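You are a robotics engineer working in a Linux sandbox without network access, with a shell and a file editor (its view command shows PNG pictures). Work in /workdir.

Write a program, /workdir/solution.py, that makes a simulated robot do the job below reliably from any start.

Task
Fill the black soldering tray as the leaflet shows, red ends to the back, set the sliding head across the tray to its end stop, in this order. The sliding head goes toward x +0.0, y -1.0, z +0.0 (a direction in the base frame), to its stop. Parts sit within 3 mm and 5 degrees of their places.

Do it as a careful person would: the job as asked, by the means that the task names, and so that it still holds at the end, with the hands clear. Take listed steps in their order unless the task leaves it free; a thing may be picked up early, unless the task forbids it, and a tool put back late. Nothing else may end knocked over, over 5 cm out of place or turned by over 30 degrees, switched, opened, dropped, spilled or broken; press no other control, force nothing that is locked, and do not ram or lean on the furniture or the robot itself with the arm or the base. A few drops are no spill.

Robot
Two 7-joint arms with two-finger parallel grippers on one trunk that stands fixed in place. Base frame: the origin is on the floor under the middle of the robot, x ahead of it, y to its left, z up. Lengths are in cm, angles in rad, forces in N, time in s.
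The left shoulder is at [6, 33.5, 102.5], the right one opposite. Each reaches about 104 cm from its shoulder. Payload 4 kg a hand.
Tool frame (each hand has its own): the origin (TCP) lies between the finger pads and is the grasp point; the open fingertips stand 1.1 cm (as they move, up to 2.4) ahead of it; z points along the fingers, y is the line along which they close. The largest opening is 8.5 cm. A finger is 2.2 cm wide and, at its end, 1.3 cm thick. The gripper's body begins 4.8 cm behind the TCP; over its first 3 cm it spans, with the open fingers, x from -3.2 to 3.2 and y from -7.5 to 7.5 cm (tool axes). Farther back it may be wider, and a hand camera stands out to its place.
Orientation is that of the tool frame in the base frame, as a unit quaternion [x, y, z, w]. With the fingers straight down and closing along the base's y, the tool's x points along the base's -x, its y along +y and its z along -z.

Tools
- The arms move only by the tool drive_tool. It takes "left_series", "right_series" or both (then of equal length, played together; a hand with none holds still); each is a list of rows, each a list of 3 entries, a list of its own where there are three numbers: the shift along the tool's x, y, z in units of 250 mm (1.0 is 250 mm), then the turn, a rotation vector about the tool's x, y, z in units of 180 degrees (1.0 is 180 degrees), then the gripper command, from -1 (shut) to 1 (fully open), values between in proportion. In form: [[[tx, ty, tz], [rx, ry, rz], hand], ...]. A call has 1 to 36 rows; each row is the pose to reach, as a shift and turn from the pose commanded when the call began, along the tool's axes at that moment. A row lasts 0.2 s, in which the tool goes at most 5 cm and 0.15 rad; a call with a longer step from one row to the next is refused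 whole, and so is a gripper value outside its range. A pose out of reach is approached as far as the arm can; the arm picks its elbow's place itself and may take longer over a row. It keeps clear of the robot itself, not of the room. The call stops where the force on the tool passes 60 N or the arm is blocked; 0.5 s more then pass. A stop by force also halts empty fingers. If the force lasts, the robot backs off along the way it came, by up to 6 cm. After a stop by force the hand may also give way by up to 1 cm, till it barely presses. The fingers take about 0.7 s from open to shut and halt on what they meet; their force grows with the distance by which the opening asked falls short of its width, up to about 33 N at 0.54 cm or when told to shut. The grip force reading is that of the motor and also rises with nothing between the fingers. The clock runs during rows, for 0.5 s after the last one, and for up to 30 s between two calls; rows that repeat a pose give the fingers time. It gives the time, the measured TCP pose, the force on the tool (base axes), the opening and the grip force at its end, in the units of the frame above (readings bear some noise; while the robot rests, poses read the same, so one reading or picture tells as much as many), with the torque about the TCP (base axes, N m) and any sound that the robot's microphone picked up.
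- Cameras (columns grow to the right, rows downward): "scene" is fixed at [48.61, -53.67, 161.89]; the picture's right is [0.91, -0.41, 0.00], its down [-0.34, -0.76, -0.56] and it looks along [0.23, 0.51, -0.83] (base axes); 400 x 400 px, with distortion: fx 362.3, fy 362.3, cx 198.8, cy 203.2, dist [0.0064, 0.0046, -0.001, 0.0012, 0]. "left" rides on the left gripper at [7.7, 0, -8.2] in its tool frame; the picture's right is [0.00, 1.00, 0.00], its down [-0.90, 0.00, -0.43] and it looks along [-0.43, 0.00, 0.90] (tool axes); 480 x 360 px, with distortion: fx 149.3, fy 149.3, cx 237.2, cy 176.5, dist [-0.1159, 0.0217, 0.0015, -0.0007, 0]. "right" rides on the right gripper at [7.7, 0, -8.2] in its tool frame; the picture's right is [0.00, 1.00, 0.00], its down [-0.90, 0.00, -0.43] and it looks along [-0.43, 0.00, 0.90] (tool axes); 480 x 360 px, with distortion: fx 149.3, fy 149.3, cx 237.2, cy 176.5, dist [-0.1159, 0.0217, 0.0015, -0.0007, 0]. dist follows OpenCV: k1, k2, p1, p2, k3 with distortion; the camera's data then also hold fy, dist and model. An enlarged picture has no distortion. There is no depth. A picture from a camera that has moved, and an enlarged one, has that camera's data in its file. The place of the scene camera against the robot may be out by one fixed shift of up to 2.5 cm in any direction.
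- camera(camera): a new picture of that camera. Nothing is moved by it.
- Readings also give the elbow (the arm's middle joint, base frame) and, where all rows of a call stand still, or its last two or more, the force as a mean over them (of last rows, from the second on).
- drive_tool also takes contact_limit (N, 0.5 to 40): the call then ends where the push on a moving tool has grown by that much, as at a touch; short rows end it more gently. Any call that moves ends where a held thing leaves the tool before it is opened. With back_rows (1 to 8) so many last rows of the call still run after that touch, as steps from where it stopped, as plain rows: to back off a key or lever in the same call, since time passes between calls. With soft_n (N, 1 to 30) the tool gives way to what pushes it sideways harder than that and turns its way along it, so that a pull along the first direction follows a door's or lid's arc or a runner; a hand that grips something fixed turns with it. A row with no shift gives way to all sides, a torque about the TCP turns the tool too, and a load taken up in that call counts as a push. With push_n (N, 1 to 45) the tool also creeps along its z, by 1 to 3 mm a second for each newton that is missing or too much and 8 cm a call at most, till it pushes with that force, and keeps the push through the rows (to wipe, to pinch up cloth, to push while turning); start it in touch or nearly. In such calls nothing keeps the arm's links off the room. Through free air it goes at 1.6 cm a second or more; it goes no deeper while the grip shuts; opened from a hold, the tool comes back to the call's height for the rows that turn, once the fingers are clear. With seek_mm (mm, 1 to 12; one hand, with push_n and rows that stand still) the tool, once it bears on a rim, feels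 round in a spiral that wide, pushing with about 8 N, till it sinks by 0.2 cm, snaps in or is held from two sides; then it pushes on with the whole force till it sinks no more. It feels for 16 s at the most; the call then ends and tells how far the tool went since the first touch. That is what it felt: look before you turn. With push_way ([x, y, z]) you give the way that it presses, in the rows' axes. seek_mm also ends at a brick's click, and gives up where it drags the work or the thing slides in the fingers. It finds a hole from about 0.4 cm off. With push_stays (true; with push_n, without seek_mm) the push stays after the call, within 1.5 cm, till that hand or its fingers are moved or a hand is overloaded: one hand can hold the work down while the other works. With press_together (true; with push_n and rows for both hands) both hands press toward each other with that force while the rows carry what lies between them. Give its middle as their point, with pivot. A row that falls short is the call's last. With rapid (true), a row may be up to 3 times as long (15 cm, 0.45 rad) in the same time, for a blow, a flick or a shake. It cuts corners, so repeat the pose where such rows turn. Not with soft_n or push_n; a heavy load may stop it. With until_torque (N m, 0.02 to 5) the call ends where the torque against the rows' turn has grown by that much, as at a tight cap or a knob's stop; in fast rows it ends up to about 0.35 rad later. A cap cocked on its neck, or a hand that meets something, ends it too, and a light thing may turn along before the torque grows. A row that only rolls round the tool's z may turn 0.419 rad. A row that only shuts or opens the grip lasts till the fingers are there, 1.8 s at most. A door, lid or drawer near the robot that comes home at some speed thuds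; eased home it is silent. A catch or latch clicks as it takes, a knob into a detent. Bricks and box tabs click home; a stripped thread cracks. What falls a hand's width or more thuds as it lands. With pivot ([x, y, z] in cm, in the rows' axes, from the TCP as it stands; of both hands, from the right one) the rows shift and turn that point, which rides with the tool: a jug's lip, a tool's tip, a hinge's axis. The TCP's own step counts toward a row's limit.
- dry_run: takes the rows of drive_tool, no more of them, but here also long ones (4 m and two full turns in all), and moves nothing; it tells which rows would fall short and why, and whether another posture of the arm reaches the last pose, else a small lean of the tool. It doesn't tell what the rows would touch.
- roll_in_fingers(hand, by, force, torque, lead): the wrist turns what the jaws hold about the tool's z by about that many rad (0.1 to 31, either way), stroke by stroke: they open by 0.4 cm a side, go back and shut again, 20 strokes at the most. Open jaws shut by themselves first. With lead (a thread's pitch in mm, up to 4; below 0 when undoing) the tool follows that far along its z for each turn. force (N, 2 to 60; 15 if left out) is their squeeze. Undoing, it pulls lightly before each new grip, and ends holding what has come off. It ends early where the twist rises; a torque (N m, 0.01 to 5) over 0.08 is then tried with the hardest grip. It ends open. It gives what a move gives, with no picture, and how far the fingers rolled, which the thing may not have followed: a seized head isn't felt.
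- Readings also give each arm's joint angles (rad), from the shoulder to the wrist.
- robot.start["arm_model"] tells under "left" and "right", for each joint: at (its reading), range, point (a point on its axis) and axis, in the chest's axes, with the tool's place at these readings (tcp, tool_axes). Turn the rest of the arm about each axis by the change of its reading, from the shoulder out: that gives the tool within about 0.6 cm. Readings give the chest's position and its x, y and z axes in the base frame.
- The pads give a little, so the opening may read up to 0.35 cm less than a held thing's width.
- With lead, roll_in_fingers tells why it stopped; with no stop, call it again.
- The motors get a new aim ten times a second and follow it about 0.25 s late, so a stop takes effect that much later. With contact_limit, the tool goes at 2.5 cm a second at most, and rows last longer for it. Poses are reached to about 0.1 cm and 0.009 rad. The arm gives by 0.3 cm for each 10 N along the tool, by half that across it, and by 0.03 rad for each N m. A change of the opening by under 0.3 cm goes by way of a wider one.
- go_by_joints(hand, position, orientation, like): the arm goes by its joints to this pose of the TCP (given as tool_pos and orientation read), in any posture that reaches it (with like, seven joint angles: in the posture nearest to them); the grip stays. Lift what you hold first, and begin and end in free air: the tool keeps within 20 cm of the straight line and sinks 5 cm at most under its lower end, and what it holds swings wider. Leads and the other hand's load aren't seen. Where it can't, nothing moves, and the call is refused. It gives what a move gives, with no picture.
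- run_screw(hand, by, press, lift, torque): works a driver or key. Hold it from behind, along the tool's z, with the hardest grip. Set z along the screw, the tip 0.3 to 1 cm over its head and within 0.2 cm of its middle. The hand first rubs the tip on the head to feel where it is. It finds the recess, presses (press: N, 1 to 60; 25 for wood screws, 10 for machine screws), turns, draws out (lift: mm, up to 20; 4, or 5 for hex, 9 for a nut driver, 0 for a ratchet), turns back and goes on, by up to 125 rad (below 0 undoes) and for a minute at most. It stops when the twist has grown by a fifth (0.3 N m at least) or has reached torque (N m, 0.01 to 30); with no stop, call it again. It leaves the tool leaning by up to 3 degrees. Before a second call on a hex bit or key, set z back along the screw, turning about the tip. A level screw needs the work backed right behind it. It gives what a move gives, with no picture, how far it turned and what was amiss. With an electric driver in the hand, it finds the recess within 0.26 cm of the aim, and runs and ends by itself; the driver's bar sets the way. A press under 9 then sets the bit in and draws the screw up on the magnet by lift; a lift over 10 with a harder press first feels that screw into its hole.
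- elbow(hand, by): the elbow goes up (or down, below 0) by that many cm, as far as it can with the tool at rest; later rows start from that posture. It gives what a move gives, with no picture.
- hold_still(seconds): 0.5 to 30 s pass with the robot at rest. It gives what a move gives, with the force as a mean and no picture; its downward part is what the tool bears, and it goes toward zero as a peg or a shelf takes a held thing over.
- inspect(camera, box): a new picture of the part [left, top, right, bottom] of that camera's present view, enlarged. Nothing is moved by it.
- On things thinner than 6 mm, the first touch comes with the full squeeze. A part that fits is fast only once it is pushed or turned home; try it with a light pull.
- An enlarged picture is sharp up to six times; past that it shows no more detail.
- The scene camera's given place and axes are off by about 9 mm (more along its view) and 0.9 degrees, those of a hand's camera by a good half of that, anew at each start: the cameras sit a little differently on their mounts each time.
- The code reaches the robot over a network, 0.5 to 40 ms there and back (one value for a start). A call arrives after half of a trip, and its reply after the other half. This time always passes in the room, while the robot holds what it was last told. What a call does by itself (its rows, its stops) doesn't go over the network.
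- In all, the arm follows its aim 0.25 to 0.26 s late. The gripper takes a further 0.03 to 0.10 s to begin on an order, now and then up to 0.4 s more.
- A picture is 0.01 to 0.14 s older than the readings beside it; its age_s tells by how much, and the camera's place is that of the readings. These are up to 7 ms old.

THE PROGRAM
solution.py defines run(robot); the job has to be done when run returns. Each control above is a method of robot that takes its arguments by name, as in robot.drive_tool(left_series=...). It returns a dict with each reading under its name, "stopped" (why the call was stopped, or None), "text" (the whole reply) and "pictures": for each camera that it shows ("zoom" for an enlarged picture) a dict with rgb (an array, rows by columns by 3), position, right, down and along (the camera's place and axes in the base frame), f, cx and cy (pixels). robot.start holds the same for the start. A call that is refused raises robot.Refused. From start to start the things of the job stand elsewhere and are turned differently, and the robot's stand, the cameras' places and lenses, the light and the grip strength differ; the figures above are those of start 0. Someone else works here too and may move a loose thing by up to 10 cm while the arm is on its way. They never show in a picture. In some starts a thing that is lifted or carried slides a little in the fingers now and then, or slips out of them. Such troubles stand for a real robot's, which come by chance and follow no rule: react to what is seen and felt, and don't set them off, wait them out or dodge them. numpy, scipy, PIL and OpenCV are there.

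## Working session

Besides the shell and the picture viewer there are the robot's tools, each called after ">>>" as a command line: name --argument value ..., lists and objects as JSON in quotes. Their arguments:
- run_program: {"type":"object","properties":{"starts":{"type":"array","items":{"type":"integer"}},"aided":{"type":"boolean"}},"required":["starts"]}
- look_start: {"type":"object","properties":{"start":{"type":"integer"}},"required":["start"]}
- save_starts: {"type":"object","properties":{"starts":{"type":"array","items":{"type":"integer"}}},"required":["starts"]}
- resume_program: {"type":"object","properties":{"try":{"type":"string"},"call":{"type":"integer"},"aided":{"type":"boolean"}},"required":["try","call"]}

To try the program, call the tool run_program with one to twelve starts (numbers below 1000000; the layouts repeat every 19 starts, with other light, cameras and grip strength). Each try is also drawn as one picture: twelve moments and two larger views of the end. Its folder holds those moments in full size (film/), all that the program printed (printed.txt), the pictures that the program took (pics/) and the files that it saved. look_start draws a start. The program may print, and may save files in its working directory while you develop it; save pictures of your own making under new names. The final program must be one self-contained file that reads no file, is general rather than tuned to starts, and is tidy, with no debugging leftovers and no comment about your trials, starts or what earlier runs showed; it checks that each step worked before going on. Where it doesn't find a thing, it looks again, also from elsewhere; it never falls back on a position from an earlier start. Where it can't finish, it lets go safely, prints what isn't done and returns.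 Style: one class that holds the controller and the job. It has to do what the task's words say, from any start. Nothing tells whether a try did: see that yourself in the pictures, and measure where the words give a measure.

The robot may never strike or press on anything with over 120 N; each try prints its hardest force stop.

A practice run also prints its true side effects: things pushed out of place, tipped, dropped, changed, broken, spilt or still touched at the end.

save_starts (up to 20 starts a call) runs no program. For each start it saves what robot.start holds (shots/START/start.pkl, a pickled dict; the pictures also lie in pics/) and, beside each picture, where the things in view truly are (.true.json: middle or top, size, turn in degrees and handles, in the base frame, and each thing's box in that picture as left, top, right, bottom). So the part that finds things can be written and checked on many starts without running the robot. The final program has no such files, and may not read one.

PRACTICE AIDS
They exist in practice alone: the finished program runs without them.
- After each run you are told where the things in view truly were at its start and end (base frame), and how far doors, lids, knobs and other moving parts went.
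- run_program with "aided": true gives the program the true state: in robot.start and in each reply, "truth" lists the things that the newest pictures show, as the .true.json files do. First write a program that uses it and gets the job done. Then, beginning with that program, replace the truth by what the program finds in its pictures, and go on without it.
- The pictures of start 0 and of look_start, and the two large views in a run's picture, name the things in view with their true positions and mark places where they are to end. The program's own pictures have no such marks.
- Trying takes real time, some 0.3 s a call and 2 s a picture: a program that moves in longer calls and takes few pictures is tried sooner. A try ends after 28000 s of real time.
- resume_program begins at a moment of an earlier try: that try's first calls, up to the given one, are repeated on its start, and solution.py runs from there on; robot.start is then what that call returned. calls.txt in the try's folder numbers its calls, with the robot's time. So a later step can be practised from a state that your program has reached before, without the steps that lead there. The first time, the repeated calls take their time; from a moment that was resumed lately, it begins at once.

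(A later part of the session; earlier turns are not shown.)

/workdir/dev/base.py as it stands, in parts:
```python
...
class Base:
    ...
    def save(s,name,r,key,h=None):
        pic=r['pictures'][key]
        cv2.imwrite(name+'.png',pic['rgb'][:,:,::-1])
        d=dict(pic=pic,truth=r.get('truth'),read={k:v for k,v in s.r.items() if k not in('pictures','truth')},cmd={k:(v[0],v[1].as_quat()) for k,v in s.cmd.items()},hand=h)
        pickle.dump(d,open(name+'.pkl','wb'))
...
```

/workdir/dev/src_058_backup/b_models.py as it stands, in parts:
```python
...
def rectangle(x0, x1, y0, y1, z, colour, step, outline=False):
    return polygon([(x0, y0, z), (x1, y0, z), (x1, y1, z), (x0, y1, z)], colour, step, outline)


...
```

```bash
cd /workdir && sed -n 1026,1208p solution.py; sed -n 644,708p solution.py; sed -n 321,340p solution.py
```

```text
    # ------------------------------------------------------------ finding loose parts

    def on_tray(self, pose):
        """A pose's position in the tray's frame."""
        return carry(inv(self.tray), pose[:3, 3])

    def known(self, model):
        return [part for part in self.loose if part.model is model]

    def forget(self, parts):
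        self.loose = [part for part in self.loose if all(part is not other for other in parts)]

    def seated(self, model):
        return [self.tray @ slot.pose for slot in self.slots if slot.filled and slot.model is model]

    def accounted_for(self, model):
        """The poses of all parts of one kind that are in their slots or known to lie elsewhere."""
        return self.seated(model) + [part.pose for part in self.known(model)]

    def enter(self, model, pose, examined):
        """List a loose part, unless it is accounted for already or cannot be where it seems to be."""
        x, y, z = self.on_tray(pose)
        new = all(distance(pose, other) > 1 for other in self.accounted_for(model))
        if new and x < 32 and abs(y) < 52 and BENCH - .5 < z < 6 and gap(np.array([[x, y, 0]]), RAIL) > 0:
            self.loose.append(Record(model=model, pose=pose, examined=examined))

    def notice(self, view, model):
        """Take a closer look at each patch in a view that may be an unknown part of some kind."""
        height = self.tray[2, 3] + BENCH + 1.3
        marks = [carry(self.tray, (7.15, y, -.36)) for y in COLUMNS if model is PANEL]
        bars = self.accounted_for(BAR) if model is PANEL else self.seated(BAR)
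        for patch, place, yaw in patches(view, model, height, [(bar, grown(BAR.boxes, .4)) for bar in bars]):
            points = marks + [carry(pose, patch.centre) for pose in self.accounted_for(model)]
            if any(norm(on_level(view, pixels(view, point), height)[0] - place) < .8 for point in points):
                continue
            closer = self.look(place, 3 + model.bounds[1] + .8 * patch.centre[0])
            pose, quality = identify(closer, model, patch, place, yaw)
            if quality > .65:
                self.enter(model, self.grounded(view, model, pose), examined=False)

    def surfaced(self, view, bar):
        """A bar's pose without its roll, moved toward the camera until it is not sunk into what lies under it."""
        bar = flat(bar[:3, 3], heading(bar)) @ frame(turn=(0, -np.arcsin(bar[2, 0]), 0))
        supports, nearer = np.vstack([self.ground, TRAY.slab]), unit(view.eye - bar[:3, 3])
        poses = [shifted(bar, step * nearer) for step in np.arange(0, 7, .2)]
        points = skin(BAR.bounds, 1)
        return next((pose for pose in poses if gap(carry(inv(self.tray) @ pose, points), supports) > -.3), bar)

    def grounded(self, view, model, pose):
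        """A pose set upright and moved along the line of sight onto the bench, if the part seems to stand there."""
        level = self.tray[2, 3] + BENCH - model.bounds[4]
        place = on_level(view, pixels(view, pose[:3, 3]), level)[0]
        upright = flat(.25 * pose[:3, 3] + .75 * place, heading(pose))
        apart = gap(carry(inv(self.tray) @ upright, skin(model.bounds, 1)), self.ground[1:]) > -.1
        if model is BAR:
            return upright if apart and pose[2, 3] < level + 1 else self.surfaced(view, pose)
        standing = model is LINK and apart and pose[2, 2] > .99 and abs(pose[2, 3] - level) < 1
        return upright if standing else pose

    def examine(self, part):
        """Settle from several slanting views how a tumbled link lies; one view often leaves that open."""
        point, views = part.pose[:3, 3], []
        self.forget([part])
        self.use("left" if self.on_tray(part.pose)[1] > -5 else "right")
        self.asked[self.hand] = FULL_OPENING
        for yaw in (0, -50, -100, 50, -150):
            pose = next(self.viewpoints(point, 17, (-5, 10, 25, 45), (yaw,)), None)
            if pose is not None and len(views) < 3:
                self.travel(pose)
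                views.append(self.look(point, 4))
        if not views:
            return
        pose, quality = reconcile(views, part.model, point)
        if quality > .62:
            self.enter(part.model, pose, examined=True)

    def examine_all(self):
        for part in self.known(LINK):
            if is_tumbled(part) and not part.examined:
                self.examine(part)

    def missing(self, model):
        """How many parts of one kind are neither in their slots nor known to lie elsewhere."""
        return sum(slot.model is model for slot in self.slots) - len(self.accounted_for(model))

    def survey(self, model, likeliest):
        """Look over the bench, from the likeliest place on, until all parts of one kind are accounted for.

        After a fruitless search, the next one looks from other sides.
        """
        away, variant = 28 + .42 * model.bounds[1], self.searches % 3
        for spot in sorted(self.SPOTS, key=lambda spot: norm(np.subtract(spot, likeliest))):
            if self.missing(model) <= 0:
                return
            with suppress(Mishap):
                self.use("left" if spot[1] > 0 else "right")
                point = carry(self.tray, (*spot, BENCH))
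                poses = list(islice(self.viewpoints(point, away), 2 * variant + 1))
                if poses:
                    self.asked[self.hand] = FULL_OPENING
                    self.travel(poses[-1])
                    self.notice(self.look(point, away - 12.5), model)
                    self.examine_all()

    def take_stock(self):
        """Find all loose parts, and note where the rack stands from the panels that lie on it."""
        for model in (BAR, LINK, PANEL):
            self.survey(model, model.usual)
        places = [self.on_tray(part.pose) for part in self.known(PANEL)]
        pieces = [RACK + np.repeat((x, y, -.85), 2) for x, y, z in places if x < -10 and z > -1.4]
        self.ground = np.vstack([GROUND, *pieces])

    # ------------------------------------------------------------ choosing a part and a grasp

    def wrist_turn(self, hand, start, goal):
        return np.degrees(abs(attitude(hand, goal) - attitude(hand, start))[2])

    def placing(self, hand, start, slot, hold, width, margin=1.0, swings=(0,)):
        """The nearest pose, in the tray's frame, in which a part that is held in some way can be set into a slot."""
        targets = [slot.pose @ flat(yaw=turn) for turn in slot.model.turns]
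        targets.sort(key=lambda target: self.wrist_turn(hand, start, self.tray @ target @ inv(hold)))
        for target in [target @ frame(turn=swing * hold[1, :3]) for target, swing in product(targets, swings)]:
            tool = self.tray @ target @ inv(hold)
            if (tool[2, 2] < -.55 and tool[2, 0] > -.4 and reaches(hand, shifted(tool, self.ABOVE))
                    and self.room(tool, MACHINE, width) > margin and self.room(tool, TRAY.boxes, width) > .08
                    and self.room(tool, GROUND, width) > -.15):
                return target
        return None

    def carrying(self, hand, tool, slot, grasp):
        """What it costs to bring a part from a grasp into a slot, with a fresh grasp on the way if need be."""
        hold = pinched(inv(grasp.tool))
        target = self.placing(hand, tool, slot, hold, grasp.width, 2.5)
        if target is None:
            _, tilt, fall = set_down(frame(), slot.model, hold, grasp.width)
            return 4 + tilt / 10 + 4 * (tilt > 42) + 6 * (tilt > 83 and slot.model is PANEL) + 2 * fall
        goal = self.tray @ target @ inv(hold)
        strain = max(0, stretch(hand, shifted(goal, self.ABOVE)) - REACH + 5) * (slot.model is PANEL)
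        return self.wrist_turn(hand, tool, goal) / 150 + .3 * strain

    def leeway(self, tool, opening, part):
        """How far the open hand stays from everything but the part that it is after."""
        points = carry(tool, gripper_skin(opening))
        others = [(other.pose, other.model.boxes) for other in self.loose if other is not part]
        others += [(self.tray @ slot.pose, slot.model.boxes) for slot in self.slots if slot.filled]
        others = [other for other in others if distance(other[0], tool) < 7 + other[1].max()]
        return min(gap(carry(inv(pose), points), boxes) for pose, boxes in [(self.tray, FIXTURES), *others])

    def way_out(self, hand, tool, grasp, part):
        """The roomiest straight way from a grasp up into the open, and the room along it."""
        def room(way):
            rooms = [self.leeway(shifted(tool, way * share), grasp.opening, part) for share in (.15, .3, .5, .75, 1)]
            return min(.9, *rooms)

        back, aside = -tool[:3, 2], np.array([0, SIDE[hand], 0])
        ways = [4.2 * unit(way) for way in (part.pose[:3, :3] @ grasp.up, back, back + (.4, 0, 0), back + .4 * aside)]
        rooms = [room(way) if way[2] > 2 and reaches(hand, shifted(tool, way)) else -9 for way in ways]
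        return ways[np.argmax(rooms)], max(rooms)

    def plan(self, slot, parts, hands=HANDS):
        """The best part for a slot, and the hand and grasp with which to take it."""
        best = Record(cost=45, part=None)
        for (part, ways), hand in product([(part, ways_to_take(part)) for part in parts], hands):
            middle = self.on_tray(part.pose)
            base = (norm(middle - slot.pose[:3, 3]) / 25 + .5 * (hand != self.hand)
                    + max(0, -SIDE[hand] * middle[1]) / 10 + max(0, -SIDE[hand] * slot.pose[1, 3]) / 10)
            for grasp in ways:
                cost, tool = base + grasp.cost, part.pose @ grasp.tool
                if cost > best.cost:
                    break
                if (not reaches(hand, tool) or tool[2, 2] > -.55
                        or self.room(tool, self.ground, grasp.width or grasp.opening) < -.12):
                    continue
                room = self.leeway(tool, grasp.opening, part)
                cost += sum(4 for other in self.failed if distance(tool, other) < 1 and angle(tool, other) < 12)
                cost += 3 * max(0, -tool[2, 0] - .2) + 5 * is_seen_edge_on(part, tool)
                if cost + crowding(room) < best.cost and grasp.width:
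                    cost += self.carrying(hand, tool, slot, grasp)
                if cost + crowding(room) < best.cost:
                    way, room_out = self.way_out(hand, tool, grasp, part)
                    cost += crowding(min(room, room_out))
                    if cost < best.cost:
                        best = Record(cost=cost, part=part, hand=hand, grasp=grasp, way=way, room=min(room, room_out))


def patches(view, model, height, screens=()):
    """The spots in a view that have the colour and size of a part's patch, with their middles and directions."""
    for patch in model.patches:
        mask = coloured(view, patch.hues, patch.saturation, patch.brightness)
        mask[mask] = in_sight(view, on_level(view, np.argwhere(mask)[:, ::-1], height), screens)
        _, labels, sizes, _ = cv2.connectedComponentsWithStats(mask.astype(np.uint8))
        spots = [on_level(view, np.argwhere(labels == label)[:, ::-1], height)
                 for label in np.flatnonzero(sizes[1:, cv2.CC_STAT_AREA] > 30) + 1]
        if patch.play and spots:
            spots = stripes(np.vstack(spots), patch.lengths[1] - 1)
        for points in spots:
            middle, sides, yaw = cv2.minAreaRect(points[:, :2].astype(np.float32))
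            if patch.lengths[0] < max(sides) < patch.lengths[1] and min(sides) > patch.width:
                yield patch, np.r_[middle, height], yaw + 90 * (sides[1] > sides[0])


def best_of(finds):
    """The best of some poses, each given with its quality."""
    return max(finds, key=lambda find: find[1])


def locate(view, model, guesses, reach, spread, screens=(), **options):
    """The pose near one of some guesses that suits a view best, and how well it does."""
    pose, _ = sweep(view, model, guesses, reach, .1, screens, **options)
    pose, quality = fit([view], model, pose, spread, (.3, .2, .12, .06), screens)
    if model.key and len(shown_edges(view, model.key, pose, screens)[0]) > 12:
        if fit([view], model.key, pose, (.02, .02, .02, .01, .01, .01), (.06,), screens)[1] < .5:
            quality /= 2
    return pose, quality


def identify(view, model, patch, place, yaw):
    """The pose of the part whose coloured patch is seen at some place, and how well it suits the view."""
    places = [on_level(view, pixels(view, place), place[2] + rise)[0] for rise in model.rises]
    slides = np.arange(-patch.play, patch.play + .1, .8)
    best = (None, -1)
    for rests in patch.rests:
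        guesses = [flat(place, yaw + turn) @ rest @ frame(np.subtract((slide, 0, 0), patch.centre))
                   for place, turn, rest, slide in product(places, patch.yaws, rests, slides)]
        best = best_of([best, locate(view, model, guesses, patch.reach, (.8, .8, .8, .1, .1, .2))])
        if best[1] > .82:
            return best
    return polish(view, model, *best) if best[1] > .45 else best


def polish(view, model, pose, quality):
    """Try a doubtful pose a little nearer, farther and otherwise tilted, for as long as that helps.

    A flat part looks much the same when it is tilted the opposite way, so that is tried too.
    """
    for _ in range(3):
        ray = unit(view.eye - pose[:3, 3])
        opposite = pose @ frame(turn=np.pi * ray @ pose[:3, :3]) @ flat(yaw=180)
        finds = []
        for start in [pose, opposite] if model is PANEL else [pose]:
            guesses = [shifted(start, ray * step) @ tilt for step, tilt in product((0, -.6, .6), sum(tilts(0, 8), []))]
            finds.append(locate(view, model, guesses, .3, (.8, .8, .8, .15, .15, .2)))
        if best_of(finds)[1] < quality + .03:
            break
        pose, quality = best_of(finds)
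    return pose, quality




def link_model():
    """A copper link: a bridge on two feet, with its channel along x. Between the fingers, its hole is not dark."""
    sides = mirrored([(-.69, .69, .28, .415, -.69, .56), (-.69, .69, .28, .935, -.69, -.6)], 1)
    boxes = np.vstack([(-.69, .69, -.415, .415, .55, .64), sides])
    pierced = mirrored(mirrored([(.29, .69, 0, .415, .55, .64), (0, .69, .275, .415, .55, .64)], 0), 1)
    outline, hole = silhouette(boxes, COPPER, .15), circle((0, 0, .68), .268, DARK, 20)
    rim = silhouette(boxes, COPPER, .1)
    rim = rim[(rim[:, 2] > .5) | (abs(rim[:, 0]) > .45) & (abs(rim[:, 1]) > .3)]
    yaws = [a + b for a in range(0, 360, 90) for b in range(-30, 31, 10)]
    bounds, rests = np.array([-.7, .7, -.95, .95, -.7, .7]), tilts(0, 180, 113, 90, 23, 45, 68, 135, 157)
    return shape([outline, hole], boxes, name="link", bounds=bounds, turns=(0, 180), swing=.05, usual=(5, 33),
                 key=shape([hole], least_facing=.6), rises=(0,),
                 seated=shape([outline, hole], boxes),
                 gripped=shape([rim, bore(.55, .68, .268, COPPER)], np.vstack([pierced, sides])),
                 patches=[colour_patch((12, 37), (1.1, 3.4), .85, range(0, 180, 10), rests)],
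                 grasps=grasps((-.7, .7, -.42, .42, -.7, .7), (-.45,), yaws, ROLLS, slides=(0, .5), best_lean=30))
```

```bash
cd /workdir && python - <<'EOF'
import glob, os
from PIL import Image, ImageDraw
rows=[('147',314,345),('146',239,262),('150',165,215),('149',344,378)]
W,H=192,144
sheet=Image.new('RGB',(W*10,H*len(rows)))
for r,(s,lo,hi) in enumerate(rows):
    fs=[f for f in sorted(glob.glob(f'runs/059_start{s}/pics/*_zoom.png')) if lo<=int(os.path.basename(f)[:3])<=hi]
    fs=fs[-10:]
    for k,f in enumerate(fs):
        im=Image.open(f).convert('RGB'); im.thumbnail((W,H)); d=ImageDraw.Draw(im); d.rectangle((0,0,50,12),fill='black'); d.text((2,1),s+':'+os.path.basename(f)[:3],fill='yellow'); sheet.paste(im,(W*k,H*r))
sheet.save('dev/review/c.png')
run='runs/059_start149'
files=sorted(glob.glob(run+'/pics/*_zoom.png'))
calls=[l.split() for l in open(run+'/calls.txt')]
ins=[k for k,c in enumerate(calls) if c[3]=='inspect']
n=[os.path.basename(f)[:3] for f in files].index('344')
for c in calls[ins[n]-8:ins[n]+36]: print(' '.join(c))
EOF
```

```text
288 835.7 s drive_tool
289 835.8 s inspect
290 839.9 s drive_tool
291 841.0 s drive_tool
292 842.1 s drive_tool
293 843.0 s drive_tool
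294 845.1 s drive_tool
295 852.0 s drive_tool
296 852.1 s inspect
297 852.1 s inspect
298 856.2 s inspect
299 860.2 s inspect
300 863.4 s drive_tool
301 863.4 s inspect
302 866.6 s drive_tool
303 866.6 s inspect
304 887.9 s drive_tool
305 887.9 s inspect
306 891.3 s drive_tool
307 891.3 s inspect
308 894.3 s drive_tool
309 894.3 s inspect
310 929.4 s drive_tool
311 930.3 s drive_tool
312 938.1 s drive_tool
313 940.6 s drive_tool
314 940.6 s inspect
315 942.9 s drive_tool
316 963.8 s drive_tool
317 966.3 s drive_tool
318 967.4 s drive_tool
319 975.1 s drive_tool
320 976.5 s drive_tool
321 976.5 s inspect
322 980.7 s drive_tool
323 981.8 s drive_tool
324 984.1 s drive_tool
325 991.5 s drive_tool
326 992.4 s drive_tool
327 992.4 s inspect
328 998.8 s drive_tool
329 1003.3 s drive_tool
330 1004.3 s drive_tool
331 1005.2 s drive_tool
```

View /workdir/dev/review/c.png

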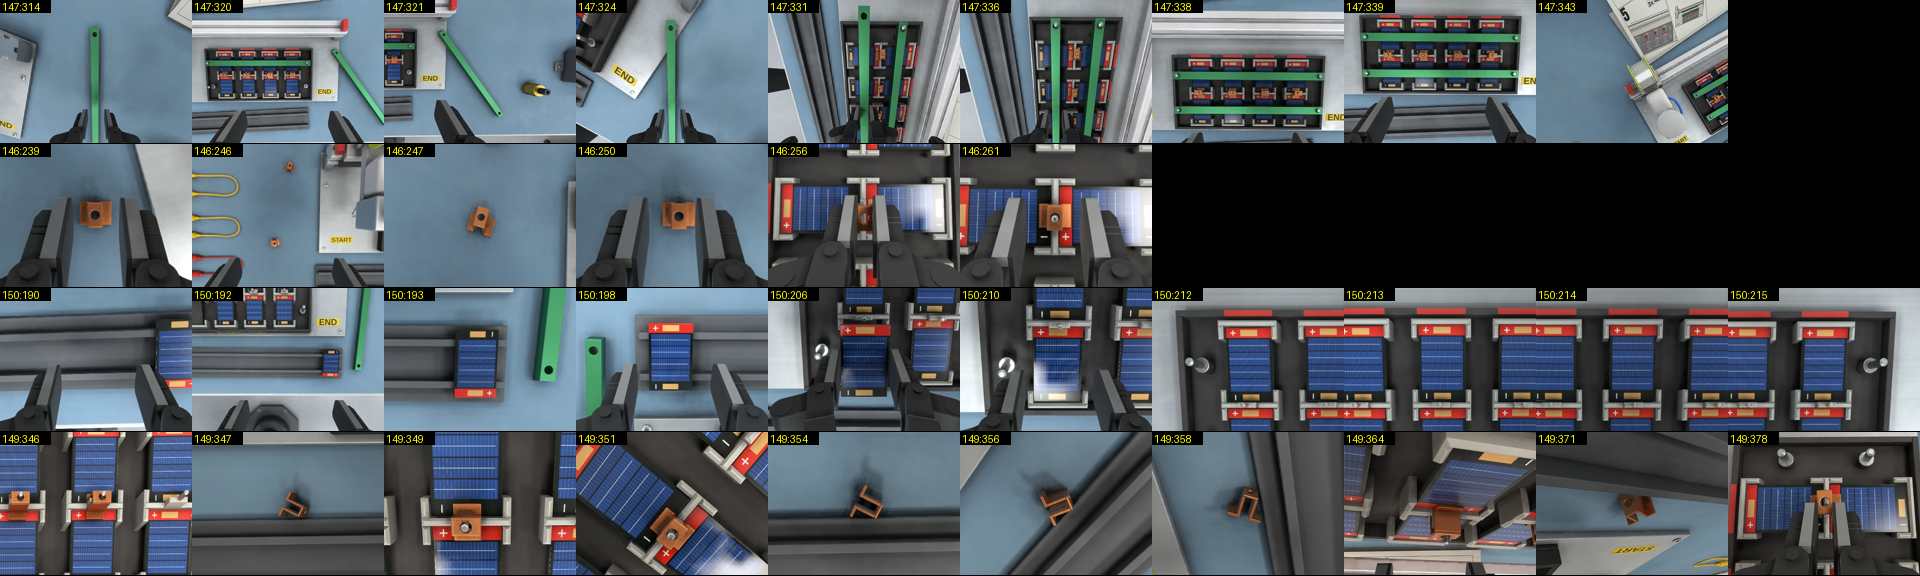

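```bash
cd /workdir && md5sum solution.py dev/final_candidate_059.py runs/059_start154/solution.py && python3 -m py_compile solution.py && grep -nE "open\(|pickle|truth|\.save|imwrite" solution.py
```

```text
8873c8fd0de3d108c68c4112fac44040  solution.py
8873c8fd0de3d108c68c4112fac44040  dev/final_candidate_059.py
8873c8fd0de3d108c68c4112fac44040  runs/059_start154/solution.py
```

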